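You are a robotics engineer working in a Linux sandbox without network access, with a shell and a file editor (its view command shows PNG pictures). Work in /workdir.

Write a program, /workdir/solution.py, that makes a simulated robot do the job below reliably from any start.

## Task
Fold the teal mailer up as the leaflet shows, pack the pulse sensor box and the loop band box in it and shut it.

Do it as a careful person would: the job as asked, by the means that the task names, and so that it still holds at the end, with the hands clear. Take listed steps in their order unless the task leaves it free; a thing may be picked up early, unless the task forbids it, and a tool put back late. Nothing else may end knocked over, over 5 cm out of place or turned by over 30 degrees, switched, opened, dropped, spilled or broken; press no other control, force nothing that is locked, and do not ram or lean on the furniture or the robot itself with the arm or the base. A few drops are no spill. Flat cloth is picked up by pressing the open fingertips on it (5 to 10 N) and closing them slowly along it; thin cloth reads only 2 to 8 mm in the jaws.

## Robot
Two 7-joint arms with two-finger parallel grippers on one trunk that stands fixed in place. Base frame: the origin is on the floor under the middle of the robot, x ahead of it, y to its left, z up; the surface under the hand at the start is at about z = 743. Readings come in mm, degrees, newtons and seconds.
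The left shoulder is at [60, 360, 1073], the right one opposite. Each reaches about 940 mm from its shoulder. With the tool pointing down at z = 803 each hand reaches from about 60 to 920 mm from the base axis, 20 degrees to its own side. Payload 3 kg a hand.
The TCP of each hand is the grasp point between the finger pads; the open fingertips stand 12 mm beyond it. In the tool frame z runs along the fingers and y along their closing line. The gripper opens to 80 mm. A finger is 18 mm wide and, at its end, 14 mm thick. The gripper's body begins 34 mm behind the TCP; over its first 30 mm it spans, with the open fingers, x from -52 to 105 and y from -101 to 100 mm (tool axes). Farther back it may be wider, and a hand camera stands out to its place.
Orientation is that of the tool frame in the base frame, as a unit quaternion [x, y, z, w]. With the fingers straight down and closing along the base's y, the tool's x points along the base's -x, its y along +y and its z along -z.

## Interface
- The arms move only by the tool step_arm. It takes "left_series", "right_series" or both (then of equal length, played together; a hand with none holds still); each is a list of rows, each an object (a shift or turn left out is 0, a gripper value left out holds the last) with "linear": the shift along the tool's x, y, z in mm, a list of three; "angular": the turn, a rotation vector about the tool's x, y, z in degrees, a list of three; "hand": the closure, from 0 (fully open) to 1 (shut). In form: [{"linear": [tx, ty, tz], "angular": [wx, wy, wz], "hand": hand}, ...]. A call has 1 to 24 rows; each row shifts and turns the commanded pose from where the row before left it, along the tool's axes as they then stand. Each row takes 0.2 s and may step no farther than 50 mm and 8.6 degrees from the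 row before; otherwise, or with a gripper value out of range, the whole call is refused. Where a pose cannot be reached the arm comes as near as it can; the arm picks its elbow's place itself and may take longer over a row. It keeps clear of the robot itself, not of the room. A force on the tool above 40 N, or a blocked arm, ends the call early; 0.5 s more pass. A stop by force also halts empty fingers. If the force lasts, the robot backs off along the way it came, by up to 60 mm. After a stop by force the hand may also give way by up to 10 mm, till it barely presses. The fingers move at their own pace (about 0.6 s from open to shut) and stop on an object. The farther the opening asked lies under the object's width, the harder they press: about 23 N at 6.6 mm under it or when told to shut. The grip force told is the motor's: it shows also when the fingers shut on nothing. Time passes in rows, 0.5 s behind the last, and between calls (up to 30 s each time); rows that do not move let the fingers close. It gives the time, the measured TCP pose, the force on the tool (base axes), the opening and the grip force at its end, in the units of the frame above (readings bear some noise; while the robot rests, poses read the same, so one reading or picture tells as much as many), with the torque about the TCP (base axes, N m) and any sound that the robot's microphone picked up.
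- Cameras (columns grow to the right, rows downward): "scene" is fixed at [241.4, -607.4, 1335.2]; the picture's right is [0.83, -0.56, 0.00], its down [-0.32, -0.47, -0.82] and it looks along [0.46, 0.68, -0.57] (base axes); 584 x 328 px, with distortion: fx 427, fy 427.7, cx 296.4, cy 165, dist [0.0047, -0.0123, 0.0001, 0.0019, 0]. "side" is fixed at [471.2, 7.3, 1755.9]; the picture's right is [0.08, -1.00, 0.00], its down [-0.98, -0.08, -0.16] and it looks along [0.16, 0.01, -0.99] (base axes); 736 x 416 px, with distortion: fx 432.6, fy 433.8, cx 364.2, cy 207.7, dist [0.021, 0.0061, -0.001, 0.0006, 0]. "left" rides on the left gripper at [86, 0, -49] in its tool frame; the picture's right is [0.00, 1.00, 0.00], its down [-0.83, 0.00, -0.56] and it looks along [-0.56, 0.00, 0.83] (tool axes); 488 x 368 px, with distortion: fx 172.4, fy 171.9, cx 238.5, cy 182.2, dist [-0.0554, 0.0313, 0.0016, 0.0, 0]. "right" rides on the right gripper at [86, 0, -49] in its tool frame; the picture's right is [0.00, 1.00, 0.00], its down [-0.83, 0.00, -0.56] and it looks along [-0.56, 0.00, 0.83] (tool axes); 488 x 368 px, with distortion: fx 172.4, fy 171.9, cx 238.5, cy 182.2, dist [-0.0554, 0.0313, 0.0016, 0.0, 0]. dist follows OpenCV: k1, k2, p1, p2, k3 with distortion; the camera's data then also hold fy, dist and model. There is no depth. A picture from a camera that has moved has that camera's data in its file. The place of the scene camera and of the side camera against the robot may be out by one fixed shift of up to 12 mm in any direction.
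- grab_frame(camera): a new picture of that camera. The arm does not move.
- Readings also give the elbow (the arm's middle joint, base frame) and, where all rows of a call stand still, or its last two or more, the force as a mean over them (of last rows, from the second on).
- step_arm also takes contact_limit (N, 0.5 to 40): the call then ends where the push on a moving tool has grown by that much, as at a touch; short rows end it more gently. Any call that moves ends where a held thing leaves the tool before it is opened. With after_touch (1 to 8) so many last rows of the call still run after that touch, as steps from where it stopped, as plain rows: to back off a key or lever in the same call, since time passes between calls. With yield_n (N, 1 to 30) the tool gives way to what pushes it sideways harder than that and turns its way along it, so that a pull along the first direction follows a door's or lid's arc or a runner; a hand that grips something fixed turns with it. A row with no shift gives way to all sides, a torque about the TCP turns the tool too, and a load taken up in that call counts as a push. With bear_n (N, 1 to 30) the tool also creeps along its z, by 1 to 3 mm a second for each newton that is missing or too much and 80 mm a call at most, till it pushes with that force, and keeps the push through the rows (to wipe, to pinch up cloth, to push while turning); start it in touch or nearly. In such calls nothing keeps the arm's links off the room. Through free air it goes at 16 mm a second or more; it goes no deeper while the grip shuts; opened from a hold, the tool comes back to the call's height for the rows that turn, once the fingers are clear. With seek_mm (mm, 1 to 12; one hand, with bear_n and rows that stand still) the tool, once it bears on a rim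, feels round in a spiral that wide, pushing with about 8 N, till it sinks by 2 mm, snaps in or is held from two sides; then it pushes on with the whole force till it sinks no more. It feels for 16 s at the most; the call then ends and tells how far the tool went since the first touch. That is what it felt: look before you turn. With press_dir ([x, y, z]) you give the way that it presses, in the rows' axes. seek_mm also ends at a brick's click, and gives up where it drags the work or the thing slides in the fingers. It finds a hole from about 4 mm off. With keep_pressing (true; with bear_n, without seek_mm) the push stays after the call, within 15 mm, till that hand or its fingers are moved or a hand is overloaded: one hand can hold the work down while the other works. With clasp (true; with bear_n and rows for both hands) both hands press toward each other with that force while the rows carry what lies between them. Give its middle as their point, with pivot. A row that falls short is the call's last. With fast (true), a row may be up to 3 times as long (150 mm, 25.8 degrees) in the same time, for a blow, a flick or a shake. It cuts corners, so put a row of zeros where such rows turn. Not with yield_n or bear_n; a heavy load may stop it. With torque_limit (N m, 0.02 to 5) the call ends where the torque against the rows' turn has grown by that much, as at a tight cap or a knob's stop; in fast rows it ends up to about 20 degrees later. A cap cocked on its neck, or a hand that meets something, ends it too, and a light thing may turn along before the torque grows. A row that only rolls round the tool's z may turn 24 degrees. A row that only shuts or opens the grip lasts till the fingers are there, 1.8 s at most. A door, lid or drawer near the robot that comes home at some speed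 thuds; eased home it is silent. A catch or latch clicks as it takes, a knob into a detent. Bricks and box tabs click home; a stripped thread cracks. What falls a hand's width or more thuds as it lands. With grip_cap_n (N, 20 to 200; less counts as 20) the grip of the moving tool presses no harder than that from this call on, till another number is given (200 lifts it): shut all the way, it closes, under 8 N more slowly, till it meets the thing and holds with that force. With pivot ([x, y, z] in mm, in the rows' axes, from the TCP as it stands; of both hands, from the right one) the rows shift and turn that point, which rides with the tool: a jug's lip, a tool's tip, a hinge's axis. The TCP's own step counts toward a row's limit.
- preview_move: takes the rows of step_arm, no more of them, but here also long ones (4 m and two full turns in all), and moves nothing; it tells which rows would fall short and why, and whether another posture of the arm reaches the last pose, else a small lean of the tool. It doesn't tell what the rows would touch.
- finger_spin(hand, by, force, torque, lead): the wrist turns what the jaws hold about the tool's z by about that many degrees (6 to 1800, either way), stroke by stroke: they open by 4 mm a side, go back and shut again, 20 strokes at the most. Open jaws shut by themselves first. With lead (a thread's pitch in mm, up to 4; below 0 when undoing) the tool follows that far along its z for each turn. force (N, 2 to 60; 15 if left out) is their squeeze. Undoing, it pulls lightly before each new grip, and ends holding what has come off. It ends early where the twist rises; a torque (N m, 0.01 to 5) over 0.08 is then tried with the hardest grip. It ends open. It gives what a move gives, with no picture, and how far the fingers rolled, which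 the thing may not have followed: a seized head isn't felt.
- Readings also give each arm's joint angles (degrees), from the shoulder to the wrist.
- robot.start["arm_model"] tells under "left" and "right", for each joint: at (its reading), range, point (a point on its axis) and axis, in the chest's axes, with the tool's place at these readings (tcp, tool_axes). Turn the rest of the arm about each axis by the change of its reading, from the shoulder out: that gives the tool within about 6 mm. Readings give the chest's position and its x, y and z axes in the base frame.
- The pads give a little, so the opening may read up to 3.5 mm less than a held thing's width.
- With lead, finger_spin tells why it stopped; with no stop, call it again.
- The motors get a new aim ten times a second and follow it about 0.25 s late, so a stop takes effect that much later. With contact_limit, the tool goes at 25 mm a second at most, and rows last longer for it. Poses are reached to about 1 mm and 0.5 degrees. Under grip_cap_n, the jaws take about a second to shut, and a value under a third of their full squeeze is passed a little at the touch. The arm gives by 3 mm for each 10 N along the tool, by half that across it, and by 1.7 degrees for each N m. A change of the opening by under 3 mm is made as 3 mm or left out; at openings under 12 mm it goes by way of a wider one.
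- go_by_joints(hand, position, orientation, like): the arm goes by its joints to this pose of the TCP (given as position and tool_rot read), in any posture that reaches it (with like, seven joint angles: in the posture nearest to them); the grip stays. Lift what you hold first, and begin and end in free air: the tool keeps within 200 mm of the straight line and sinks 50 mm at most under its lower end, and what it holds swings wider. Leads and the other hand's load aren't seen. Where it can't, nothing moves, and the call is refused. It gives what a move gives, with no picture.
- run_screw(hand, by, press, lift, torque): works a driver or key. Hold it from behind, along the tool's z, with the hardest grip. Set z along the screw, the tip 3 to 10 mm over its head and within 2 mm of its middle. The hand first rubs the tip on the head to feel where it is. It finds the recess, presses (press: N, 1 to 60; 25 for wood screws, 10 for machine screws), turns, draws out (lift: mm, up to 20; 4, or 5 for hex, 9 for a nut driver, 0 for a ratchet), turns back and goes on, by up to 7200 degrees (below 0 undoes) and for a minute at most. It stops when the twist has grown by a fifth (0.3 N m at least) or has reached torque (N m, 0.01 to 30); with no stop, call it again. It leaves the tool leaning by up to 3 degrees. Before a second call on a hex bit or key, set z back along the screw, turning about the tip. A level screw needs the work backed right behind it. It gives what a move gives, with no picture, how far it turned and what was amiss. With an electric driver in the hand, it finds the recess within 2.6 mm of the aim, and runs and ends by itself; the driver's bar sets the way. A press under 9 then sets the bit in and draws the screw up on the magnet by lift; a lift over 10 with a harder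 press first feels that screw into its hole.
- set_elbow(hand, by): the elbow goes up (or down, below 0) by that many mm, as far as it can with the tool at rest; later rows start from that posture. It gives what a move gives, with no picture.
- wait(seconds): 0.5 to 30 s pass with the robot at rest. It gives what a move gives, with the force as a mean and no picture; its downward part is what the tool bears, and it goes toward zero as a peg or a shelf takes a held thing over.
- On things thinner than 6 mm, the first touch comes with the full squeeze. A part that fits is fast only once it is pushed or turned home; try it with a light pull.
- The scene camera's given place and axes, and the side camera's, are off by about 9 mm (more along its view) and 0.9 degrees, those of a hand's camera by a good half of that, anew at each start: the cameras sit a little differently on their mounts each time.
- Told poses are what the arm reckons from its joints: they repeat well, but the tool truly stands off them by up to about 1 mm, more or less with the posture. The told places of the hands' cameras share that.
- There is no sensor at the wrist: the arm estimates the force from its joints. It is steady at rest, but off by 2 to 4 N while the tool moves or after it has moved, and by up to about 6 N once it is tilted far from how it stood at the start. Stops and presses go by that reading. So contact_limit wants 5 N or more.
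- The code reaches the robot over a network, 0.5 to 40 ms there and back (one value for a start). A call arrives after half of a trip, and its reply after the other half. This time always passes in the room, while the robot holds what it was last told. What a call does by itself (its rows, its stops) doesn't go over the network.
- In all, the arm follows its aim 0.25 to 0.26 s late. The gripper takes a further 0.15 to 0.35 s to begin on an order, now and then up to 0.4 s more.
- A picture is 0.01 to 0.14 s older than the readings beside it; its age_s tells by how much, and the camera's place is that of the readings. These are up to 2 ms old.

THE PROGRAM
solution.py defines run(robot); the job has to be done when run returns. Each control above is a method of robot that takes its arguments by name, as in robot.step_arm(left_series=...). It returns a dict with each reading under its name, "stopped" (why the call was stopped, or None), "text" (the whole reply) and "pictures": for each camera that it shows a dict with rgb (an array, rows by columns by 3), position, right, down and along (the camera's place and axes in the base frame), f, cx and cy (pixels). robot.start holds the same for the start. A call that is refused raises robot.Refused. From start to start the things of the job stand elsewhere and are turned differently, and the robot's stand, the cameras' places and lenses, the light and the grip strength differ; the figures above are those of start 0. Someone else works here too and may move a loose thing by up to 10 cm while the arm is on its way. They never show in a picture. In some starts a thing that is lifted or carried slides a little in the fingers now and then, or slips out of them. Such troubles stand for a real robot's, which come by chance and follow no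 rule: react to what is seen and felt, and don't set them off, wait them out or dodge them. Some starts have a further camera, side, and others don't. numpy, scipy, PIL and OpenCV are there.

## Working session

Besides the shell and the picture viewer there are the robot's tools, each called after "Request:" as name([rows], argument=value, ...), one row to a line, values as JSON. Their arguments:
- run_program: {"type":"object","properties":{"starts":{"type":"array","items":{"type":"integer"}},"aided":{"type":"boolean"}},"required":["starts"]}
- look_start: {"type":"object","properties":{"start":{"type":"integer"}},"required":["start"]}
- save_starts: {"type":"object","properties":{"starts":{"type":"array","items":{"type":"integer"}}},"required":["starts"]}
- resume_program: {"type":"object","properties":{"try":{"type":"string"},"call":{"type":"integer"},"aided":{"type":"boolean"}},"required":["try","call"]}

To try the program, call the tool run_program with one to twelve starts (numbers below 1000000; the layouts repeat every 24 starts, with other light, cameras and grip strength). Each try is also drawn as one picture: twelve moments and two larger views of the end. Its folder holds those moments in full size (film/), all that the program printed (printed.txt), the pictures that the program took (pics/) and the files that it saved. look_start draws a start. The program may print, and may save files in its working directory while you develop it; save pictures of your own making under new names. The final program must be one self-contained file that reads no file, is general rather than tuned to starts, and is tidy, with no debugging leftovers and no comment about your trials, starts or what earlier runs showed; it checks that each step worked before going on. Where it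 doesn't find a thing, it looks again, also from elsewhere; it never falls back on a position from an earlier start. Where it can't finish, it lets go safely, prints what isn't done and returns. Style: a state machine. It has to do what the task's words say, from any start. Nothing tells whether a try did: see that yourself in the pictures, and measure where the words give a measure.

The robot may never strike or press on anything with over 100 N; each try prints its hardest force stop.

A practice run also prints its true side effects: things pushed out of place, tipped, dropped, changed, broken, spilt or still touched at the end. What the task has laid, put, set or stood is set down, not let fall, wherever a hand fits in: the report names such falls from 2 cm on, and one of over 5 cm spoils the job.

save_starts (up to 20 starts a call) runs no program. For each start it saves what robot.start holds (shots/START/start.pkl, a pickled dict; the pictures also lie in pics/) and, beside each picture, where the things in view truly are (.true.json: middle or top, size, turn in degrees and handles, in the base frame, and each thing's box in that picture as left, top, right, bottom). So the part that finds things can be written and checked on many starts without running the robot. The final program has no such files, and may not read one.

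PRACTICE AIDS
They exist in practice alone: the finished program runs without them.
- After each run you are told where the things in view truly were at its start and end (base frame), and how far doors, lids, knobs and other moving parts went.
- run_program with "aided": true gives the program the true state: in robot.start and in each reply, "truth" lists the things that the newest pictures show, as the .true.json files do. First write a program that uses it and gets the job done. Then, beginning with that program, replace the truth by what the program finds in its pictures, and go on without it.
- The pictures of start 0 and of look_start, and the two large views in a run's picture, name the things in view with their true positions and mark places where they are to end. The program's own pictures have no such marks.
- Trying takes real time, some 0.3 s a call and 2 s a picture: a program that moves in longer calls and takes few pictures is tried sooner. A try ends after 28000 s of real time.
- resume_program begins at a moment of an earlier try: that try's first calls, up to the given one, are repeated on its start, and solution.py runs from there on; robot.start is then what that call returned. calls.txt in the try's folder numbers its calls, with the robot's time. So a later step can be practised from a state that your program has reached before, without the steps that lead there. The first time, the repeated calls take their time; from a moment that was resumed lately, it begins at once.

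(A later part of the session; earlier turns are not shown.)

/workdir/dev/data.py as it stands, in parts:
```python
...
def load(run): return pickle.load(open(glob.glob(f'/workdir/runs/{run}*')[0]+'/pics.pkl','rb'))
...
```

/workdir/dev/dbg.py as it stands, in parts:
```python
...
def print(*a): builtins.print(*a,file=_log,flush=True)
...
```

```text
truly, at the start (base frame, mm): teal mailer middle [687.0, -41.0, 741.0], turned 126.0 degrees; pulse sensor box middle [689.0, 348.0, 749.0], turned 80.0 degrees; teal mailer inside top [684.0, -43.0, 743.0], turned 126.0 degrees; loop band box middle [747.0, -370.0, 748.0], turned 163.0 degrees; teal mailer left lid wing middle [611.0, -231.0, 741.0], turned to 0.0 degrees (shut 90.0, open 0.0); teal mailer right inner wall middle [571.0, 118.0, 741.0], turned to 0.0 degrees (shut 90.0, open 0.0); teal mailer tuck flap middle [481.0, -191.0, 741.0], turned to -0.0 degrees (shut 90.0, open 0.0); teal mailer right wall top middle [591.0, 91.0, 741.0], turned to 0.0 degrees (shut 90.0, open 0.0); teal mailer lid middle [547.0, -142.0, 741.0], turned to -0.0 degrees (shut 90.0, open 0.0); teal mailer left back ear middle [688.0, -188.0, 741.0], turned to 0.0 degrees (shut 90.0, open 0.0); teal mailer right outer wall middle [611.0, 63.0, 741.0], turned to -0.0 degrees (shut 90.0, open 0.0); teal mailer right front ear middle [685.0, 107.0, 741.0], turned to -0.0 degrees (shut 90.0, open 0.0); teal mailer back wall middle [616.0, -92.0, 741.0], turned to -0.0 degrees (shut 90.0, open 0.0); teal mailer right back ear middle [547.0, 6.0, 741.0], turned to 0.0 degrees (shut 90.0, open 0.0); teal mailer right lid wing middle [482.0, -54.0, 741.0], turned to 0.0 degrees (shut 90.0, open 0.0); teal mailer left outer wall middle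 [763.0, -145.0, 741.0], turned to -0.0 degrees (shut 90.0, open 0.0)
truly, at the end (base frame, mm): teal mailer middle [613.0, -68.0, 741.0], turned -92.0 degrees; pulse sensor box middle [620.0, -34.0, 752.0], turned -2.0 degrees; teal mailer inside top [617.0, -68.0, 743.0], turned -92.0 degrees; loop band box middle [615.0, -104.0, 751.0], turned 178.0 degrees; teal mailer right wall top middle [609.0, -163.0, 803.0], turned to 87.4 degrees (shut 90.0, open 0.0); teal mailer right front ear middle [577.0, -162.0, 771.0], turned to 89.5 degrees (shut 90.0, open 0.0); teal mailer left wall top middle [617.0, 27.0, 803.0], turned to 88.1 degrees (shut 90.0, open 0.0); teal mailer left front ear middle [585.0, 28.0, 771.0], turned to 89.5 degrees (shut 90.0, open 0.0); teal mailer right outer wall middle [609.0, -167.0, 772.0], turned to 89.6 degrees (shut 90.0, open 0.0); teal mailer right inner wall middle [609.0, -160.0, 773.0], turned to 91.9 degrees (shut 90.0, open 0.0); teal mailer left outer wall middle [617.0, 30.0, 772.0], turned to 89.5 degrees (shut 90.0, open 0.0); teal mailer right lid wing middle [610.0, -150.0, 778.0], turned to 103.3 degrees (shut 90.0, open 0.0); teal mailer left inner wall middle [617.0, 23.0, 773.0], turned to 91.3 degrees (shut 90.0, open 0.0); teal mailer left lid wing middle [617.0, 13.0, 778.0], turned to 103.3 degrees (shut 90.0, open 0.0); teal mailer right back ear middle [640.0, -165.0, 770.0], turned to 89.5 degrees (shut 90.0, open 0.0); teal mailer left back ear middle [648.0, 26.0, 770.0], turned to 89.5 degrees (shut 90.0, open 0.0)
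truly, parts that move: teal mailer left lid wing turns from 90 (shut) to 0 (open) degrees: 0 at the start, 0 to 172 on the way, 103.3 at the end; teal mailer right inner wall turns from 90 (shut) to 0 (open) degrees: 0 at the start, 0 to 111.4 on the way, 91.9 at the end; teal mailer tuck flap turns from 90 (shut) to 0 (open) degrees: -0 at the start, -0 to 108.5 on the way, 88.1 at the end; teal mailer right wall top turns from 90 (shut) to 0 (open) degrees: 0 at the start, -0.1 to 89.2 on the way, 87.4 at the end; teal mailer lid turns from 90 (shut) to 0 (open) degrees: -0 at the start, -1.3 to 91.5 on the way, 91.5 at the end; teal mailer left back ear turns from 90 (shut) to 0 (open) degrees: 0 at the start, -41.1 to 142.9 on the way, 89.5 at the end; teal mailer right outer wall turns from 90 (shut) to 0 (open) degrees: -0 at the start, -2.1 to 90.4 on the way, 89.6 at the end; teal mailer right front ear turns from 90 (shut) to 0 (open) degrees: -0 at the start, -37.5 to 143.1 on the way, 89.5 at the end
The mailer is folded, packed and shut.

start 218: the program ran to its end; ended at 864 s after 371 calls; force stops 0; side effects: none; picture: runs/081_start218/film.png
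truly, at the start (base frame, mm): teal mailer middle [672.0, 129.0, 740.0], turned -40.0 degrees; pulse sensor box middle [625.0, 399.0, 747.0], turned -140.0 degrees; teal mailer inside top [675.0, 132.0, 741.0], turned -40.0 degrees; loop band box middle [626.0, -236.0, 747.0], turned 19.0 degrees; teal mailer left inner wall middle [523.0, 256.0, 740.0], turned to 0.0 degrees (shut 90.0, open 0.0); teal mailer left wall top middle [548.0, 234.0, 740.0], turned to 0.0 degrees (shut 90.0, open 0.0); teal mailer left outer wall middle [574.0, 213.0, 740.0], turned to -0.0 degrees (shut 90.0, open 0.0); teal mailer right front ear middle [708.0, -14.0, 740.0], turned to -0.0 degrees (shut 90.0, open 0.0); teal mailer left front ear middle [525.0, 141.0, 740.0], turned to -0.0 degrees (shut 90.0, open 0.0); teal mailer left back ear middle [636.0, 272.0, 740.0], turned to 0.0 degrees (shut 90.0, open 0.0); teal mailer front wall middle [616.0, 63.0, 740.0], turned to 0.0 degrees (shut 90.0, open 0.0); teal mailer right wall top middle [796.0, 23.0, 740.0], turned to 0.0 degrees (shut 90.0, open 0.0); teal mailer right inner wall middle [822.0, 2.0, 740.0], turned to 0.0 degrees (shut 90.0, open 0.0); teal mailer right outer wall middle [771.0, 45.0, 740.0], turned to -0.0 degrees (shut 90.0, open 0.0); teal mailer left lid wing middle [701.0, 332.0, 740.0], turned to 0.0 degrees (shut 90.0, open 0.0); teal mailer back wall middle [729.0, 195.0, 740.0], turned to -0.0 degrees (shut 90.0, open 0.0)
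truly, at the end (base frame, mm): teal mailer middle [567.0, -13.0, 740.0], turned -86.0 degrees; pulse sensor box middle [568.0, 22.0, 750.0], turned -176.0 degrees; teal mailer inside top [571.0, -13.0, 741.0], turned -86.0 degrees; loop band box middle [574.0, -49.0, 750.0], turned 4.0 degrees; teal mailer left wall top middle [560.0, 82.0, 801.0], turned to 88.2 degrees (shut 90.0, open 0.0); teal mailer right wall top middle [573.0, -108.0, 801.0], turned to 87.6 degrees (shut 90.0, open 0.0); teal mailer left front ear middle [528.0, 79.0, 769.0], turned to 89.5 degrees (shut 90.0, open 0.0); teal mailer right front ear middle [541.0, -111.0, 769.0], turned to 89.5 degrees (shut 90.0, open 0.0); teal mailer left outer wall middle [560.0, 85.0, 771.0], turned to 89.5 degrees (shut 90.0, open 0.0); teal mailer left inner wall middle [560.0, 78.0, 771.0], turned to 91.1 degrees (shut 90.0, open 0.0); teal mailer right outer wall middle [573.0, -112.0, 771.0], turned to 89.6 degrees (shut 90.0, open 0.0); teal mailer left lid wing middle [562.0, 69.0, 777.0], turned to 100.5 degrees (shut 90.0, open 0.0); teal mailer right inner wall middle [573.0, -105.0, 771.0], turned to 91.7 degrees (shut 90.0, open 0.0); teal mailer right lid wing middle [573.0, -96.0, 777.0], turned to 101.6 degrees (shut 90.0, open 0.0); teal mailer left back ear middle [591.0, 84.0, 769.0], turned to 89.5 degrees (shut 90.0, open 0.0); teal mailer right back ear middle [604.0, -106.0, 769.0], turned to 89.5 degrees (shut 90.0, open 0.0)
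truly, parts that move: teal mailer left inner wall turns from 90 (shut) to 0 (open) degrees: 0 at the start, 0 to 106.7 on the way, 91.1 at the end; teal mailer left wall top turns from 90 (shut) to 0 (open) degrees: 0 at the start, -0.2 to 92.1 on the way, 88.2 at the end; teal mailer left outer wall turns from 90 (shut) to 0 (open) degrees: -0 at the start, -2.1 to 90.4 on the way, 89.5 at the end; teal mailer right front ear turns from 90 (shut) to 0 (open) degrees: -0 at the start, -32.3 to 141.6 on the way, 89.5 at the end; teal mailer left front ear turns from 90 (shut) to 0 (open) degrees: -0 at the start, -32.3 to 143.1 on the way, 89.5 at the end; teal mailer left back ear turns from 90 (shut) to 0 (open) degrees: 0 at the start, -42.4 to 144 on the way, 89.5 at the end; teal mailer front wall turns from 90 (shut) to 0 (open) degrees: 0 at the start, -4 to 149.3 on the way, 89.3 at the end; teal mailer right wall top turns from 90 (shut) to 0 (open) degrees: 0 at the start, -0.1 to 89.5 on the way, 87.6 at the end
The mailer is folded, packed and shut.

start 219: the program ran to its end; ended at 852 s after 364 calls; force stops 0; side effects: none; picture: runs/081_start219/film.png
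truly, at the start (base frame, mm): teal mailer middle [576.0, 43.0, 745.0], turned -98.0 degrees; pulse sensor box middle [730.0, 322.0, 752.0], turned -10.0 degrees; teal mailer inside top [580.0, 42.0, 746.0], turned -98.0 degrees; loop band box middle [712.0, -381.0, 752.0], turned -139.0 degrees; teal mailer right inner wall middle [548.0, -151.0, 745.0], turned to 0.0 degrees (shut 90.0, open 0.0); teal mailer right wall top middle [553.0, -119.0, 745.0], turned to 0.0 degrees (shut 90.0, open 0.0); teal mailer right back ear middle [644.0, -88.0, 745.0], turned to 0.0 degrees (shut 90.0, open 0.0); teal mailer right outer wall middle [558.0, -85.0, 745.0], turned to -0.0 degrees (shut 90.0, open 0.0); teal mailer right lid wing middle [732.0, -91.0, 745.0], turned to 0.0 degrees (shut 90.0, open 0.0); teal mailer right front ear middle [474.0, -64.0, 745.0], turned to -0.0 degrees (shut 90.0, open 0.0); teal mailer left front ear middle [509.0, 174.0, 745.0], turned to -0.0 degrees (shut 90.0, open 0.0); teal mailer left outer wall middle [595.0, 170.0, 745.0], turned to -0.0 degrees (shut 90.0, open 0.0); teal mailer left wall top middle [600.0, 204.0, 745.0], turned to 0.0 degrees (shut 90.0, open 0.0); teal mailer left inner wall middle [605.0, 237.0, 745.0], turned to 0.0 degrees (shut 90.0, open 0.0); teal mailer front wall middle [491.0, 55.0, 745.0], turned to 0.0 degrees (shut 90.0, open 0.0); teal mailer back wall middle [663.0, 30.0, 745.0], turned to -0.0 degrees (shut 90.0, open 0.0)
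truly, at the end (base frame, mm): teal mailer middle [548.0, -66.0, 745.0], turned -84.0 degrees; pulse sensor box middle [549.0, -32.0, 755.0], turned 7.0 degrees; loop band box middle [556.0, -101.0, 755.0], turned -173.0 degrees; teal mailer left wall top middle [538.0, 28.0, 806.0], turned to 88.9 degrees (shut 90.0, open 0.0); teal mailer right wall top middle [559.0, -161.0, 806.0], turned to 87.9 degrees (shut 90.0, open 0.0); teal mailer left outer wall middle [538.0, 32.0, 775.0], turned to 89.5 degrees (shut 90.0, open 0.0); teal mailer left front ear middle [506.0, 25.0, 774.0], turned to 89.5 degrees (shut 90.0, open 0.0); teal mailer left inner wall middle [538.0, 25.0, 776.0], turned to 90.5 degrees (shut 90.0, open 0.0); teal mailer right outer wall middle [559.0, -164.0, 775.0], turned to 89.6 degrees (shut 90.0, open 0.0); teal mailer left lid wing middle [540.0, 16.0, 781.0], turned to 102.4 degrees (shut 90.0, open 0.0); teal mailer right inner wall middle [558.0, -157.0, 776.0], turned to 91.4 degrees (shut 90.0, open 0.0); teal mailer right lid wing middle [558.0, -148.0, 781.0], turned to 102.7 degrees (shut 90.0, open 0.0); teal mailer left back ear middle [569.0, 32.0, 773.0], turned to 89.5 degrees (shut 90.0, open 0.0); teal mailer lid middle [549.0, -66.0, 803.0], turned to 91.3 degrees (shut 90.0, open 0.0); teal mailer front wall middle [492.0, -72.0, 775.0], turned to 89.3 degrees (shut 90.0, open 0.0); teal mailer tuck flap middle [495.0, -72.0, 774.0], turned to 88.3 degrees (shut 90.0, open 0.0)
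truly, parts that move: teal mailer right inner wall turns from 90 (shut) to 0 (open) degrees: 0 at the start, 0 to 109.5 on the way, 91.4 at the end; teal mailer right wall top turns from 90 (shut) to 0 (open) degrees: 0 at the start, -0.2 to 89.6 on the way, 87.9 at the end; teal mailer right back ear turns from 90 (shut) to 0 (open) degrees: 0 at the start, -47 to 144.6 on the way, 89.5 at the end; teal mailer right outer wall turns from 90 (shut) to 0 (open) degrees: -0 at the start, -2.3 to 90.3 on the way, 89.6 at the end; teal mailer right lid wing turns from 90 (shut) to 0 (open) degrees: 0 at the start, 0 to 171.4 on the way, 102.7 at the end; teal mailer right front ear turns from 90 (shut) to 0 (open) degrees: -0 at the start, -51.2 to 145.5 on the way, 89.5 at the end; teal mailer left front ear turns from 90 (shut) to 0 (open) degrees: -0 at the start, -51.2 to 145.8 on the way, 89.5 at the end; teal mailer left outer wall turns from 90 (shut) to 0 (open) degrees: -0 at the start, -2.1 to 90.4 on the way, 89.5 at the end
The mailer is folded, packed and shut.

start 220: the program ran to its end; ended at 976 s after 412 calls; force stops 1, the hardest at 40 N; side effects: none; picture: runs/081_start220/film.png
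truly, at the start (base frame, mm): teal mailer middle [632.0, 12.0, 749.0], turned -169.0 degrees; pulse sensor box middle [602.0, 291.0, 756.0], turned 21.0 degrees; teal mailer inside top [633.0, 8.0, 750.0], turned -169.0 degrees; loop band box middle [477.0, -304.0, 756.0], turned 57.0 degrees; teal mailer tuck flap middle [682.0, -238.0, 749.0], turned to -0.0 degrees (shut 90.0, open 0.0); teal mailer right lid wing middle [559.0, -179.0, 749.0], turned to 0.0 degrees (shut 90.0, open 0.0); teal mailer lid middle [666.0, -157.0, 749.0], turned to -0.0 degrees (shut 90.0, open 0.0); teal mailer front wall middle [615.0, 97.0, 749.0], turned to 0.0 degrees (shut 90.0, open 0.0); teal mailer back wall middle [649.0, -74.0, 749.0], turned to -0.0 degrees (shut 90.0, open 0.0); teal mailer right back ear middle [531.0, -95.0, 749.0], turned to 0.0 degrees (shut 90.0, open 0.0); teal mailer left front ear middle [733.0, 119.0, 749.0], turned to -0.0 degrees (shut 90.0, open 0.0); teal mailer left lid wing middle [773.0, -137.0, 749.0], turned to 0.0 degrees (shut 90.0, open 0.0); teal mailer right front ear middle [498.0, 73.0, 749.0], turned to -0.0 degrees (shut 90.0, open 0.0); teal mailer left back ear middle [767.0, -49.0, 749.0], turned to 0.0 degrees (shut 90.0, open 0.0); teal mailer right outer wall middle [506.0, -13.0, 749.0], turned to -0.0 degrees (shut 90.0, open 0.0); teal mailer right wall top middle [473.0, -20.0, 749.0], turned to -0.0 degrees (shut 90.0, open 0.0)
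truly, at the end (base frame, mm): teal mailer middle [516.0, -85.0, 749.0], turned -99.0 degrees; pulse sensor box middle [527.0, -51.0, 759.0], turned -8.0 degrees; teal mailer inside top [520.0, -86.0, 750.0], turned -99.0 degrees; loop band box middle [517.0, -121.0, 759.0], turned -8.0 degrees; teal mailer right wall top middle [501.0, -179.0, 810.0], turned to 89.3 degrees (shut 90.0, open 0.0); teal mailer right front ear middle [470.0, -174.0, 778.0], turned to 89.5 degrees (shut 90.0, open 0.0); teal mailer left front ear middle [499.0, 14.0, 778.0], turned to 89.5 degrees (shut 90.0, open 0.0); teal mailer right outer wall middle [501.0, -182.0, 780.0], turned to 89.5 degrees (shut 90.0, open 0.0); teal mailer left wall top middle [531.0, 9.0, 810.0], turned to 87.9 degrees (shut 90.0, open 0.0); teal mailer right inner wall middle [502.0, -175.0, 780.0], turned to 90.0 degrees (shut 90.0, open 0.0); teal mailer right lid wing middle [504.0, -167.0, 786.0], turned to 101.8 degrees (shut 90.0, open 0.0); teal mailer left outer wall middle [531.0, 12.0, 780.0], turned to 89.5 degrees (shut 90.0, open 0.0); teal mailer right back ear middle [532.0, -184.0, 778.0], turned to 89.5 degrees (shut 90.0, open 0.0); teal mailer left inner wall middle [530.0, 5.0, 780.0], turned to 91.4 degrees (shut 90.0, open 0.0); teal mailer left lid wing middle [530.0, -4.0, 786.0], turned to 101.6 degrees (shut 90.0, open 0.0); teal mailer left back ear middle [561.0, 4.0, 778.0], turned to 89.5 degrees (shut 90.0, open 0.0)
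truly, parts that move: teal mailer tuck flap turns from 90 (shut) to 0 (open) degrees: -0 at the start, -0 to 108.4 on the way, 88.1 at the end; teal mailer right lid wing turns from 90 (shut) to 0 (open) degrees: 0 at the start, 0 to 170.5 on the way, 101.8 at the end; teal mailer lid turns from 90 (shut) to 0 (open) degrees: -0 at the start, -3 to 91.5 on the way, 91.5 at the end; teal mailer front wall turns from 90 (shut) to 0 (open) degrees: 0 at the start, -3.9 to 151.1 on the way, 89.3 at the end; teal mailer back wall turns from 90 (shut) to 0 (open) degrees: -0 at the start, -1.1 to 153 on the way, 90.9 at the end; teal mailer right back ear turns from 90 (shut) to 0 (open) degrees: 0 at the start, -48.3 to 141.9 on the way, 89.5 at the end; teal mailer left front ear turns from 90 (shut) to 0 (open) degrees: -0 at the start, -40.1 to 144 on the way, 89.5 at the end; teal mailer left lid wing turns from 90 (shut) to 0 (open) degrees: 0 at the start, 0 to 169.8 on the way, 101.6 at the end
Trouble with raising the back wall: a move ended early: stopped in row 6 (left hand): the force on the tool passed its limit at 40 N (the readings are from after the stop); the commanded pose is now the measured one
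The mailer is folded, packed and shut.

start 221: the program ran to its end; ended at 872 s after 363 calls; force stops 0; side effects: none; picture: runs/081_start221/film.png
truly, at the start (base frame, mm): teal mailer middle [583.0, 68.0, 747.0], turned -68.0 degrees; pulse sensor box middle [666.0, 312.0, 754.0], turned -150.0 degrees; teal mailer inside top [586.0, 70.0, 748.0], turned -68.0 degrees; loop band box middle [699.0, -267.0, 754.0], turned 103.0 degrees; teal mailer right front ear middle [549.0, -76.0, 747.0], turned to -0.0 degrees (shut 90.0, open 0.0); teal mailer right inner wall middle [658.0, -113.0, 747.0], turned to 0.0 degrees (shut 90.0, open 0.0); teal mailer right wall top middle [645.0, -82.0, 747.0], turned to 0.0 degrees (shut 90.0, open 0.0); teal mailer right outer wall middle [632.0, -51.0, 747.0], turned to -0.0 degrees (shut 90.0, open 0.0); teal mailer right back ear middle [708.0, -10.0, 747.0], turned to 0.0 degrees (shut 90.0, open 0.0); teal mailer front wall middle [503.0, 35.0, 747.0], turned to 0.0 degrees (shut 90.0, open 0.0); teal mailer back wall middle [663.0, 101.0, 747.0], turned to -0.0 degrees (shut 90.0, open 0.0); teal mailer right lid wing middle [784.0, 33.0, 747.0], turned to 0.0 degrees (shut 90.0, open 0.0); teal mailer left front ear middle [458.0, 146.0, 747.0], turned to -0.0 degrees (shut 90.0, open 0.0); teal mailer lid middle [742.0, 134.0, 747.0], turned to -0.0 degrees (shut 90.0, open 0.0); teal mailer left outer wall middle [533.0, 187.0, 747.0], turned to -0.0 degrees (shut 90.0, open 0.0); teal mailer left back ear middle [616.0, 212.0, 747.0], turned to 0.0 degrees (shut 90.0, open 0.0)
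truly, at the end (base frame, mm): teal mailer middle [548.0, -70.0, 747.0], turned -90.0 degrees; pulse sensor box middle [553.0, -35.0, 757.0], turned -180.0 degrees; teal mailer inside top [552.0, -70.0, 748.0], turned -90.0 degrees; loop band box middle [553.0, -105.0, 757.0], turned -179.0 degrees; teal mailer right wall top middle [548.0, -165.0, 808.0], turned to 92.0 degrees (shut 90.0, open 0.0); teal mailer left wall top middle [549.0, 25.0, 808.0], turned to 88.4 degrees (shut 90.0, open 0.0); teal mailer right front ear middle [516.0, -165.0, 776.0], turned to 89.5 degrees (shut 90.0, open 0.0); teal mailer left front ear middle [517.0, 25.0, 776.0], turned to 89.5 degrees (shut 90.0, open 0.0); teal mailer right outer wall middle [548.0, -168.0, 778.0], turned to 89.6 degrees (shut 90.0, open 0.0); teal mailer left outer wall middle [549.0, 29.0, 778.0], turned to 89.5 degrees (shut 90.0, open 0.0); teal mailer right inner wall middle [548.0, -161.0, 778.0], turned to 87.4 degrees (shut 90.0, open 0.0); teal mailer left inner wall middle [549.0, 22.0, 778.0], turned to 90.9 degrees (shut 90.0, open 0.0); teal mailer right lid wing middle [549.0, -152.0, 784.0], turned to 102.3 degrees (shut 90.0, open 0.0); teal mailer left lid wing middle [549.0, 12.0, 784.0], turned to 102.4 degrees (shut 90.0, open 0.0); teal mailer right back ear middle [579.0, -165.0, 776.0], turned to 89.5 degrees (shut 90.0, open 0.0); teal mailer left back ear middle [579.0, 25.0, 776.0], turned to 89.5 degrees (shut 90.0, open 0.0)
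truly, parts that move: teal mailer right front ear turns from 90 (shut) to 0 (open) degrees: -0 at the start, -48 to 145.5 on the way, 89.5 at the end; teal mailer right inner wall turns from 90 (shut) to 0 (open) degrees: 0 at the start, 0 to 105.3 on the way, 87.4 at the end; teal mailer right wall top turns from 90 (shut) to 0 (open) degrees: 0 at the start, -0.2 to 93.3 on the way, 92 at the end; teal mailer right outer wall turns from 90 (shut) to 0 (open) degrees: -0 at the start, -2.3 to 90.4 on the way, 89.6 at the end; teal mailer right back ear turns from 90 (shut) to 0 (open) degrees: 0 at the start, -43.1 to 142.5 on the way, 89.5 at the end; teal mailer front wall turns from 90 (shut) to 0 (open) degrees: 0 at the start, -4.6 to 153.3 on the way, 89.3 at the end; teal mailer back wall turns from 90 (shut) to 0 (open) degrees: -0 at the start, -1.5 to 151.6 on the way, 91.1 at the end; teal mailer right lid wing turns from 90 (shut) to 0 (open) degrees: 0 at the start, 0 to 171.1 on the way, 102.3 at the end
The mailer is folded, packed and shut.

start 222: the program ran to its end; ended at 855 s after 363 calls; force stops 0; side effects: none; picture: runs/081_start222/film.png
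truly, at the start (base frame, mm): teal mailer middle [609.0, -23.0, 747.0], turned -121.0 degrees; pulse sensor box middle [713.0, 236.0, 755.0], turned -156.0 degrees; teal mailer inside top [612.0, -25.0, 749.0], turned -121.0 degrees; loop band box middle [668.0, -309.0, 754.0], turned 39.0 degrees; teal mailer right lid wing middle [700.0, -207.0, 747.0], turned to 0.0 degrees (shut 90.0, open 0.0); teal mailer right back ear middle [619.0, -170.0, 747.0], turned to 0.0 degrees (shut 90.0, open 0.0); teal mailer left front ear middle [598.0, 124.0, 747.0], turned to -0.0 degrees (shut 90.0, open 0.0); teal mailer right inner wall middle [507.0, -191.0, 747.0], turned to 0.0 degrees (shut 90.0, open 0.0); teal mailer right wall top middle [524.0, -162.0, 747.0], turned to 0.0 degrees (shut 90.0, open 0.0); teal mailer right outer wall middle [541.0, -133.0, 747.0], turned to -0.0 degrees (shut 90.0, open 0.0); teal mailer front wall middle [534.0, 22.0, 747.0], turned to 0.0 degrees (shut 90.0, open 0.0); teal mailer left wall top middle [693.0, 116.0, 747.0], turned to 0.0 degrees (shut 90.0, open 0.0); teal mailer left outer wall middle [676.0, 87.0, 747.0], turned to -0.0 degrees (shut 90.0, open 0.0); teal mailer left inner wall middle [710.0, 145.0, 747.0], turned to 0.0 degrees (shut 90.0, open 0.0); teal mailer lid middle [756.0, -113.0, 747.0], turned to -0.0 degrees (shut 90.0, open 0.0); teal mailer back wall middle [683.0, -68.0, 747.0], turned to -0.0 degrees (shut 90.0, open 0.0)
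truly, at the end (base frame, mm): teal mailer middle [544.0, -70.0, 747.0], turned -91.0 degrees; pulse sensor box middle [549.0, -36.0, 758.0], turned 179.0 degrees; teal mailer inside top [548.0, -70.0, 749.0], turned -91.0 degrees; loop band box middle [548.0, -106.0, 757.0], turned -1.0 degrees; teal mailer right wall top middle [542.0, -165.0, 809.0], turned to 87.9 degrees (shut 90.0, open 0.0); teal mailer left wall top middle [546.0, 25.0, 809.0], turned to 88.4 degrees (shut 90.0, open 0.0); teal mailer right front ear middle [510.0, -165.0, 777.0], turned to 89.5 degrees (shut 90.0, open 0.0); teal mailer left front ear middle [514.0, 26.0, 777.0], turned to 89.5 degrees (shut 90.0, open 0.0); teal mailer right outer wall middle [542.0, -169.0, 778.0], turned to 89.5 degrees (shut 90.0, open 0.0); teal mailer left outer wall middle [546.0, 28.0, 778.0], turned to 89.5 degrees (shut 90.0, open 0.0); teal mailer right inner wall middle [542.0, -162.0, 779.0], turned to 91.4 degrees (shut 90.0, open 0.0); teal mailer right lid wing middle [543.0, -153.0, 784.0], turned to 100.6 degrees (shut 90.0, open 0.0); teal mailer left inner wall middle [546.0, 21.0, 779.0], turned to 90.9 degrees (shut 90.0, open 0.0); teal mailer left lid wing middle [546.0, 12.0, 784.0], turned to 101.6 degrees (shut 90.0, open 0.0); teal mailer right back ear middle [573.0, -166.0, 776.0], turned to 89.5 degrees (shut 90.0, open 0.0); teal mailer left back ear middle [577.0, 24.0, 776.0], turned to 89.5 degrees (shut 90.0, open 0.0)
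truly, parts that move: teal mailer right lid wing turns from 90 (shut) to 0 (open) degrees: 0 at the start, 0 to 168.8 on the way, 100.6 at the end; teal mailer right back ear turns from 90 (shut) to 0 (open) degrees: 0 at the start, -53.5 to 144.6 on the way, 89.5 at the end; teal mailer left front ear turns from 90 (shut) to 0 (open) degrees: -0 at the start, -48.6 to 144.8 on the way, 89.5 at the end; teal mailer right inner wall turns from 90 (shut) to 0 (open) degrees: 0 at the start, 0 to 106.1 on the way, 91.4 at the end; teal mailer right wall top turns from 90 (shut) to 0 (open) degrees: 0 at the start, -0.2 to 89.6 on the way, 87.9 at the end; teal mailer right outer wall turns from 90 (shut) to 0 (open) degrees: -0 at the start, -2.3 to 90.4 on the way, 89.5 at the end; teal mailer front wall turns from 90 (shut) to 0 (open) degrees: 0 at the start, -3.8 to 153.4 on the way, 89.3 at the end; teal mailer left wall top turns from 90 (shut) to 0 (open) degrees: 0 at the start, -0.2 to 97.4 on the way, 88.4 at the end
The mailer is folded, packed and shut.

start 223: the program ran to its end; ended at 887 s after 377 calls; force stops 0; side effects: none; picture: runs/081_start223/film.png
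truly, at the start (base frame, mm): teal mailer middle [657.0, 140.0, 750.0], turned -40.0 degrees; pulse sensor box middle [625.0, 448.0, 757.0], turned 25.0 degrees; teal mailer inside top [659.0, 144.0, 751.0], turned -40.0 degrees; loop band box middle [651.0, -141.0, 757.0], turned 116.0 degrees; teal mailer front wall middle [601.0, 74.0, 750.0], turned to 0.0 degrees (shut 90.0, open 0.0); teal mailer left front ear middle [510.0, 151.0, 750.0], turned to -0.0 degrees (shut 90.0, open 0.0); teal mailer right front ear middle [694.0, -2.0, 750.0], turned to -0.0 degrees (shut 90.0, open 0.0); teal mailer left inner wall middle [506.0, 266.0, 750.0], turned to 0.0 degrees (shut 90.0, open 0.0); teal mailer left lid wing middle [683.0, 344.0, 750.0], turned to 0.0 degrees (shut 90.0, open 0.0); teal mailer left back ear middle [619.0, 283.0, 750.0], turned to 0.0 degrees (shut 90.0, open 0.0); teal mailer left wall top middle [531.0, 244.0, 750.0], turned to 0.0 degrees (shut 90.0, open 0.0); teal mailer left outer wall middle [557.0, 223.0, 750.0], turned to -0.0 degrees (shut 90.0, open 0.0); teal mailer right outer wall middle [756.0, 58.0, 750.0], turned to -0.0 degrees (shut 90.0, open 0.0); teal mailer right wall top middle [782.0, 37.0, 750.0], turned to 0.0 degrees (shut 90.0, open 0.0); teal mailer right inner wall middle [808.0, 15.0, 750.0], turned to 0.0 degrees (shut 90.0, open 0.0); teal mailer lid middle [767.0, 273.0, 750.0], turned to -0.0 degrees (shut 90.0, open 0.0)
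truly, at the end (base frame, mm): teal mailer middle [545.0, -34.0, 750.0], turned -88.0 degrees; pulse sensor box middle [549.0, 2.0, 760.0], turned 3.0 degrees; teal mailer inside top [549.0, -34.0, 751.0], turned -88.0 degrees; loop band box middle [551.0, -68.0, 760.0], turned -177.0 degrees; teal mailer left wall top middle [541.0, 61.0, 811.0], turned to 88.7 degrees (shut 90.0, open 0.0); teal mailer right wall top middle [548.0, -129.0, 811.0], turned to 90.1 degrees (shut 90.0, open 0.0); teal mailer right front ear middle [517.0, -130.0, 779.0], turned to 89.5 degrees (shut 90.0, open 0.0); teal mailer left front ear middle [509.0, 60.0, 779.0], turned to 89.5 degrees (shut 90.0, open 0.0); teal mailer left outer wall middle [541.0, 65.0, 781.0], turned to 89.5 degrees (shut 90.0, open 0.0); teal mailer right outer wall middle [549.0, -132.0, 781.0], turned to 89.5 degrees (shut 90.0, open 0.0); teal mailer left inner wall middle [541.0, 58.0, 781.0], turned to 90.6 degrees (shut 90.0, open 0.0); teal mailer right inner wall middle [548.0, -125.0, 781.0], turned to 89.3 degrees (shut 90.0, open 0.0); teal mailer left lid wing middle [542.0, 49.0, 786.0], turned to 100.3 degrees (shut 90.0, open 0.0); teal mailer right lid wing middle [549.0, -116.0, 786.0], turned to 101.9 degrees (shut 90.0, open 0.0); teal mailer left back ear middle [572.0, 62.0, 778.0], turned to 89.5 degrees (shut 90.0, open 0.0); teal mailer right back ear middle [579.0, -128.0, 778.0], turned to 89.5 degrees (shut 90.0, open 0.0)
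truly, parts that move: teal mailer front wall turns from 90 (shut) to 0 (open) degrees: 0 at the start, -4.7 to 152.3 on the way, 89.3 at the end; teal mailer left front ear turns from 90 (shut) to 0 (open) degrees: -0 at the start, -44.7 to 143.1 on the way, 89.5 at the end; teal mailer right front ear turns from 90 (shut) to 0 (open) degrees: -0 at the start, -44.7 to 144.5 on the way, 89.5 at the end; teal mailer left inner wall turns from 90 (shut) to 0 (open) degrees: 0 at the start, 0 to 105.9 on the way, 90.6 at the end; teal mailer left lid wing turns from 90 (shut) to 0 (open) degrees: 0 at the start, 0 to 172 on the way, 100.3 at the end; teal mailer left back ear turns from 90 (shut) to 0 (open) degrees: 0 at the start, -42.3 to 142.7 on the way, 89.5 at the end; teal mailer left wall top turns from 90 (shut) to 0 (open) degrees: 0 at the start, -0.2 to 97.1 on the way, 88.7 at the end; teal mailer left outer wall turns from 90 (shut) to 0 (open) degrees: -0 at the start, -2.1 to 90.4 on the way, 89.5 at the end
The mailer is folded, packed and shut.
```

```bash
cd /workdir && for d in runs/081_*; do echo "$d: $(cut -c1-200 $d/printed.txt | tr '\n' '|')"; done
```

```text
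runs/081_start212: Trouble with packing the boxes: the loop band box is not in the hand|The mailer is folded, packed and shut.|
runs/081_start213: The mailer is folded, packed and shut.|
runs/081_start214: Trouble with laying the blank square: a move ended early: out of reach|Trouble with laying the blank square: a move ended early: out of reach|Trouble with laying the blank square: a move ended early: out of reach|Trouble with laying the blank square: a move ended early: out of reach|Trouble with laying the blank square: a move ended early: out of reach|Trouble with laying the blank square: a move ended early: out of reach|Trouble with laying the blank square: a move ended early: out of reach|Trouble with laying the blank square: a move ended early: out of reach|Trouble with laying the blank square: a move ended early: out of reach|Trouble with laying the blank square: a move ended early: out of reach|Trouble with laying the blank square: a move ended early: out of reach|Trouble with laying the blank square: a move ended early: out of reach|Trouble with laying the blank square: a move ended early: out of reach|Trouble with laying the blank square: a move ended early: out of reach|Trouble with laying the blank square: a move ended early: out of reach|Trouble with laying the blank square: a move ended early: out of reach|Not done: laying the blank square; raising the back wall; raising the front wall; standing the front wall up; standing the back wall up; bending the ears; folding the ears in; raising the sides; rolli|
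runs/081_start215: The mailer is folded, packed and shut.|
runs/081_start216: The mailer is folded, packed and shut.|
runs/081_start217: The mailer is folded, packed and shut.|
runs/081_start218: The mailer is folded, packed and shut.|
runs/081_start219: The mailer is folded, packed and shut.|
runs/081_start220: Trouble with raising the back wall: a move ended early: stopped in row 6 (left hand): the force on the tool passed its limit at 40 N (the readings are from after the stop); the commanded pose is now t|The mailer is folded, packed and shut.|
runs/081_start221: The mailer is folded, packed and shut.|
runs/081_start222: The mailer is folded, packed and shut.|
runs/081_start223: The mailer is folded, packed and shut.|
```

```bash
cd /workdir; ls runs/073_start118 runs/081_start214 runs/081_start214/pics | head -60; ls shots | head -50 | tr '\n' ' '; sed -n 55,80p runs/081_start214/calls.txt | cut -c1-200; cat dev/reach.py; sed -n 1,58p dev/dry.py
```

```text
runs/073_start118:
calls.txt
film
film.png
pics
printed.txt
solution.py

runs/081_start214:
calls.txt
film
film.png
pics
printed.txt
solution.py

runs/081_start214/pics:
000_left.json
000_left.png
000_right.json
000_right.png
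000_scene.json
000_scene.png
000_side.json
000_side.png
004_left.json
004_left.png
005_right.json
005_right.png
010_left.json
010_left.png
011_right.json
011_right.png
016_left.json
016_left.png
017_right.json
017_right.png
022_left.json
022_left.png
023_right.json
023_right.png
028_left.json
028_left.png
029_right.json
029_right.png
033_left.json
033_left.png
034_right.json
034_right.png
039_left.json
039_left.png
041_left.json
041_left.png
044_left.json
044_left.png
058_left.json
058_left.png
061_right.json
061_right.png
077_right.json
0 1 10 11 12 13 14 15 16 17 18 19 2 20 21 22 23 3 4 5 6 7 8 9 55 58.3 s step_arm
56 59.0 s step_arm
57 59.7 s step_arm
58 60.4 s step_arm
59 61.1 s step_arm
60 61.9 s step_arm
61 62.6 s step_arm
62 63.3 s step_arm
63 66.4 s step_arm
64 67.7 s step_arm
65 69.8 s step_arm
66 69.8 s grab_frame
67 71.5 s step_arm
68 74.1 s step_arm
69 75.1 s wait
70 75.1 s grab_frame
71 75.1 s grab_frame
72 77.9 s step_arm
73 79.9 s step_arm
74 81.5 s step_arm
75 82.5 s step_arm
76 85.2 s step_arm
77 87.8 s step_arm
78 88.8 s wait
79 88.8 s grab_frame
80 88.8 s grab_frame
import sys; sys.path.insert(0,'/workdir')
R=lambda f:open('/workdir/dev/'+f).read()
exec(R('core.py')+R('model.py')+R('eyes.py')+R('job.py'))
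def stretch(pose):
    d=(pose.p-210*pose.R[:,2]-[60,-360,1073])@pose.R
    return np.hypot(d[2],np.hypot(*d[:2])-88)
def scoop(frame,swing,angle=12,sw=32,v=248):
    place = place_on('back wall', {'back wall': angle}, (81, v, 0))
    p,R,_=frame.pose(place, tool(swing - 90, 55, swing), (HALF_FINGER, -WIDE / 2, TIP - 20), WIDE)
    s=R@rot([1,0,0],sw); return Pose(p+(R-s)@pad(1,WIDE),s)
if __name__=='__main__':
  for f in ((594,-16,739,-85),(615,-70,738,-93),(625,-10,730,-82),(540,-70,740,-90)):
    F=Frame(*f); d=np.linalg.norm(F.world(place_on('back wall', {'back wall': 12}, (81, 248, 0)))[:2]-[60,-360]); s0=np.interp(d,(760,855),(0,-24))
    print(f,round(d),round(s0),round(stretch(scoop(F,s0))),'|',[round(stretch(scoop(F,s))) for s in (0,-15,-30,-45,-60)],'flat',[round(stretch(scoop(F,s,sw=0))) for s in (0,-15,-30,-45)])
import os,sys,pickle,base64,builtins
C={}; exec(open('/workdir/dev/chk.py').read(),C); sdf=C['sdf']
os.makedirs('/tmp/dry',exist_ok=True); os.chdir('/tmp/dry')
exec(open('/workdir/solution.py').read())
st=pickle.load(open('/workdir/shots/0/start.pkl','rb')); m=pickle.loads(base64.b64decode(MEM))
g=np.mgrid[-60:115:7,-105:106:7,-300:16:7].reshape(3,-1).T*1.; d=np.min(list(sdf(g,60).values()),0); HP=g[(d<=0)&(d>-7)]
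def fk(M,q):
    R=np.eye(3); t=np.zeros(3); ax=[]; pt=[]
    for a,p,dq in zip(M['axis'],M['point'],q-np.array(M['at'])):
        ax.append(R@a); pt.append(R@p+t); r=rot(a,dq); t=t+R@(p-r@np.array(p)); R=R@r
    p=R@M['tcp']+t; return p+[0,0,1073],R@np.array(M['tool_axes']).T,np.vstack([np.cross(ax,p-np.array(pt)).T/200,np.array(ax).T])
def ik(M,q,p,R):
    lo,hi=np.array(M['range']).T
    for i in range(40):
        P,Q,J=fk(M,q); e=np.r_[(p-P)/200,Rotation.from_matrix(R@Q.T).as_rotvec()]
        if i and np.linalg.norm(e)<.002: break
        W=np.ones(7)
        for _ in range(2):
            Ji=(J*W).T@np.linalg.inv((J*W)@(J*W).T+1e-3*np.eye(6)); dq=np.degrees(Ji@e)
            W=W*~(((q>=hi)&(dq>0))|((q<=lo)&(dq<0)))
        if i==0: dq+=(np.eye(7)-np.linalg.pinv(J)@J)@(.1*(np.array(M['at'])-q)*[1,0,1,0,.3,0,0])
        q=np.clip(q+dq*min(1,15/abs(dq).max()),lo,hi)
    return q,np.linalg.norm(e)*200
class Fake:
    Refused=ValueError
    def __init__(s):
        s.P={h:list(m['aim'][h][:2]) for h in HANDS}; s.o={h:80 for h in HANDS}; s.q={h:np.array(st['arm_model'][h]['at']) for h in HANDS}; s.t=0; s.start=s.reply()
        for h in HANDS:
            P,Q,_=fk(st['arm_model'][h],s.q[h]); a,b=step(Pose(P,Q),Pose(*s.P[h]))
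            if b[2]*SIDE[h]>110: b=b*(1-360/np.linalg.norm(b))
            for k in np.linspace(0,1,20): s.q[h],e=ik(st['arm_model'][h],s.q[h],P+Q@a*k,Q@rot(b,k))
    def reply(s):
        r=dict(text='',stopped=None,clock=s.t,pictures=st['pictures'],arm_model=st['arm_model'])
        for h in HANDS: r.update({h+'_position':s.P[h][0],h+'_tool_rot':Rotation.from_matrix(s.P[h][1]).as_quat(),h+'_gripper_width':s.o[h],h+'_grip_force':0,h+'_force':[0,0,0],h+'_joint angles':s.q[h]})
        return r
    def grab_frame(s,camera): return s.reply()
    def wait(s,seconds): s.t+=seconds; return s.reply()
    def step_arm(s,**k):
        S={h:k[h+'_series'] for h in HANDS if h+'_series' in k}; n=len(next(iter(S.values()))); s.t+=n*.2+.5; near=99; bad=None; hit={}
        fr=sys._getframe()
        while fr and not isinstance(fr.f_locals.get('self'),Job): fr=fr.f_back
        J=fr.f_locals['self']; ANGS={**J.angles,**eval(os.environ.get('A','{}'))}
        for i in range(n):
            for h in S:
                r=S[h][i]; assert np.linalg.norm(r['linear'])<=50 and np.linalg.norm(r['angular'])<=8.6
                s.P[h]=[s.P[h][0]+s.P[h][1]@r['linear'],s.P[h][1]@rot(r['angular'],1)]; s.o[h]=80*(1-r.get('hand',1-s.o[h]/80))
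                s.q[h],e=ik(st['arm_model'][h],s.q[h],*s.P[h])
                for kk,d in C['clear'](ANGS,Pose(J.frame.local(s.P[h][0]),J.frame.R.T@s.P[h][1]),s.o[h]).items():
                    if d<4 and not(kk[0]=='finger' and kk[1].split()[-1] in('floor','top')) and d<hit.get(h[0]+kk[0]+'-'+AB.get(kk[1],kk[1]),9): hit[h[0]+kk[0]+'-'+AB.get(kk[1],kk[1])]=round(d)
                if e>2 and (not bad or e>bad[0]): bad=(round(e),h,i,s.q[h].round())
            (p,R),(P,Q)=s.P['left'],s.P['right']; near=min(near,min(d.min() for d in sdf((HP@R.T+p-P)@Q,s.o['right']).values()))
        f=[f'{x.name}:{x.line[:60]}' for x in traceback.extract_stack()] ; fr=sys._getframe()
        while fr and not isinstance(fr.f_locals.get('self'),Job): fr=fr.f_back
        hit=' '.join(f'{a}:{b}' for a,b in hit.items() if a[0]=='r' or len(S)==1 or 'each' not in SRC[fr.f_lineno-1])
        if near<15 or bad or hit: builtins.print(fr.f_code.co_name,SRC[fr.f_lineno-1].strip().replace('self.','')[:50],f'| near {near:.0f}'*int(near<15),bad or '','|',hit)
        return s.reply()
SRC=open('/workdir/solution.py').read().split('\n')
run(Fake()); L=open('log.txt').read(); builtins.print(L[L.find('Traceback'):] if 'Traceback' in L or 'Error' in L else '\n'.join(l[:90] for l in L.split('\n') if '==' in l or 'Trouble' in l)[-120:])
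```

View /workdir/runs/081_start214/film.png

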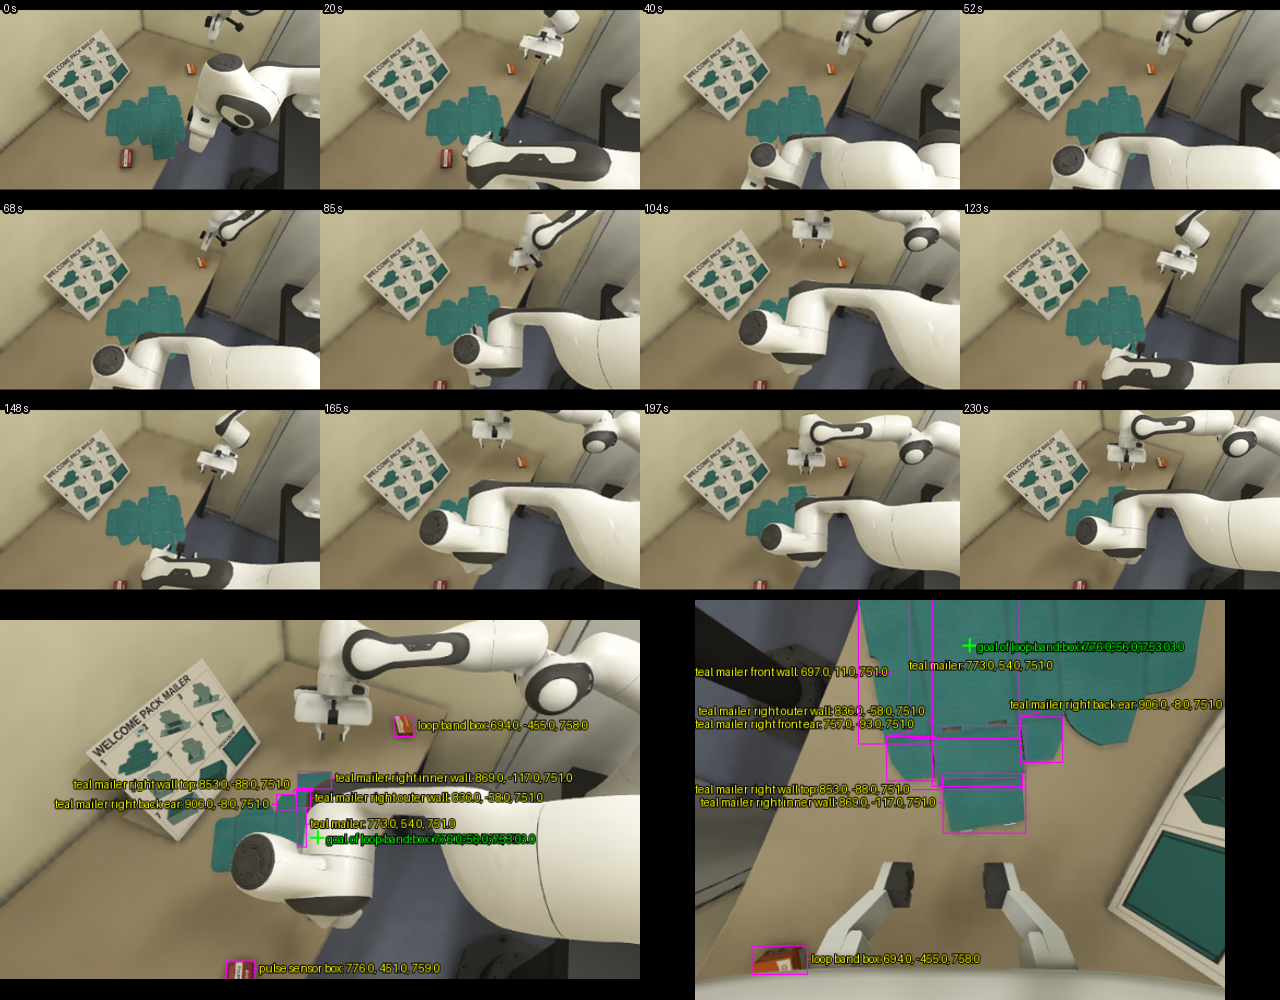

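Request:
save_starts(starts=[214,1006,1030,1054,1078,1102,1126,1150,1174,1198,1009,1033,1057,1081,1105,1129,1153,1177,1201,1225])

```text
shots/214: start.pkl, pics/000_scene.true.json, pics/000_right.true.json, pics/000_left.true.json, pics/000_side.true.json
shots/1006: start.pkl, pics/000_scene.true.json, pics/000_right.true.json, pics/000_left.true.json, pics/000_side.true.json
shots/1030: start.pkl, pics/000_scene.true.json, pics/000_right.true.json, pics/000_left.true.json, pics/000_side.true.json
shots/1054: start.pkl, pics/000_scene.true.json, pics/000_right.true.json, pics/000_left.true.json, pics/000_side.true.json
shots/1078: start.pkl, pics/000_scene.true.json, pics/000_right.true.json, pics/000_left.true.json, pics/000_side.true.json
shots/1102: start.pkl, pics/000_scene.true.json, pics/000_right.true.json, pics/000_left.true.json, pics/000_side.true.json
shots/1126: start.pkl, pics/000_scene.true.json, pics/000_right.true.json, pics/000_left.true.json, pics/000_side.true.json
shots/1150: start.pkl, pics/000_scene.true.json, pics/000_right.true.json, pics/000_left.true.json
shots/1174: start.pkl, pics/000_scene.true.json, pics/000_right.true.json, pics/000_left.true.json, pics/000_side.true.json
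shots/1198: start.pkl, pics/000_scene.true.json, pics/000_right.true.json, pics/000_left.true.json, pics/000_side.true.json
shots/1009: start.pkl, pics/000_scene.true.json, pics/000_right.true.json, pics/000_left.true.json, pics/000_side.true.json
shots/1033: start.pkl, pics/000_scene.true.json, pics/000_right.true.json, pics/000_left.true.json, pics/000_side.true.json
shots/1057: start.pkl, pics/000_scene.true.json, pics/000_right.true.json, pics/000_left.true.json, pics/000_side.true.json
shots/1081: start.pkl, pics/000_scene.true.json, pics/000_right.true.json, pics/000_left.true.json, pics/000_side.true.json
shots/1105: start.pkl, pics/000_scene.true.json, pics/000_right.true.json, pics/000_left.true.json, pics/000_side.true.json
shots/1129: start.pkl, pics/000_scene.true.json, pics/000_right.true.json, pics/000_left.true.json, pics/000_side.true.json
shots/1153: start.pkl, pics/000_scene.true.json, pics/000_right.true.json, pics/000_left.true.json, pics/000_side.true.json
shots/1177: start.pkl, pics/000_scene.true.json, pics/000_right.true.json, pics/000_left.true.json, pics/000_side.true.json
shots/1201: start.pkl, pics/000_scene.true.json, pics/000_right.true.json, pics/000_left.true.json, pics/000_side.true.json
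shots/1225: start.pkl, pics/000_scene.true.json, pics/000_right.true.json, pics/000_left.true.json, pics/000_side.true.json
```

```bash
cd /workdir && cat > dev/stand.py <<'E'
import glob,json,numpy as np,collections,sys
D=collections.defaultdict(list)
for d in glob.glob('/workdir/shots/*'):
    s=int(d.split('/')[-1]); T={}
    for f in glob.glob(d+'/**/*.true.json',recursive=True):
        j=json.load(open(f)); j=j if isinstance(j,list) else j.get('things',j.get('truth'))
        for t in j: T[t['name']]=t
    if 'teal mailer' in T:
        m=T['teal mailer']; D[s%24].append((s,*(m.get('centre') or m.get('middle')),m['yaw']))
for l in sorted(D):
    if len(D[l])>1: print(l,' '.join(f'{s}:{x:.0f},{y:.0f},{a:.0f}' for s,x,y,z,a in sorted(D[l])))
E
python3 dev/stand.py
```

```text
1 1:687,-41,126 1009:687,-41,126 1033:687,-41,126 1057:687,-41,126 1081:687,-41,126 1105:687,-41,126 1129:687,-41,126 1153:687,-41,126 1177:687,-41,126 1201:687,-41,126 1225:687,-41,126
22 22:619,19,-61 214:773,54,-61 1006:619,19,-61 1030:619,18,-61 1054:619,19,-61 1078:619,18,-61 1102:619,19,-61 1126:619,19,-61 1150:619,18,-61 1174:619,18,-61 1198:619,18,-61
```

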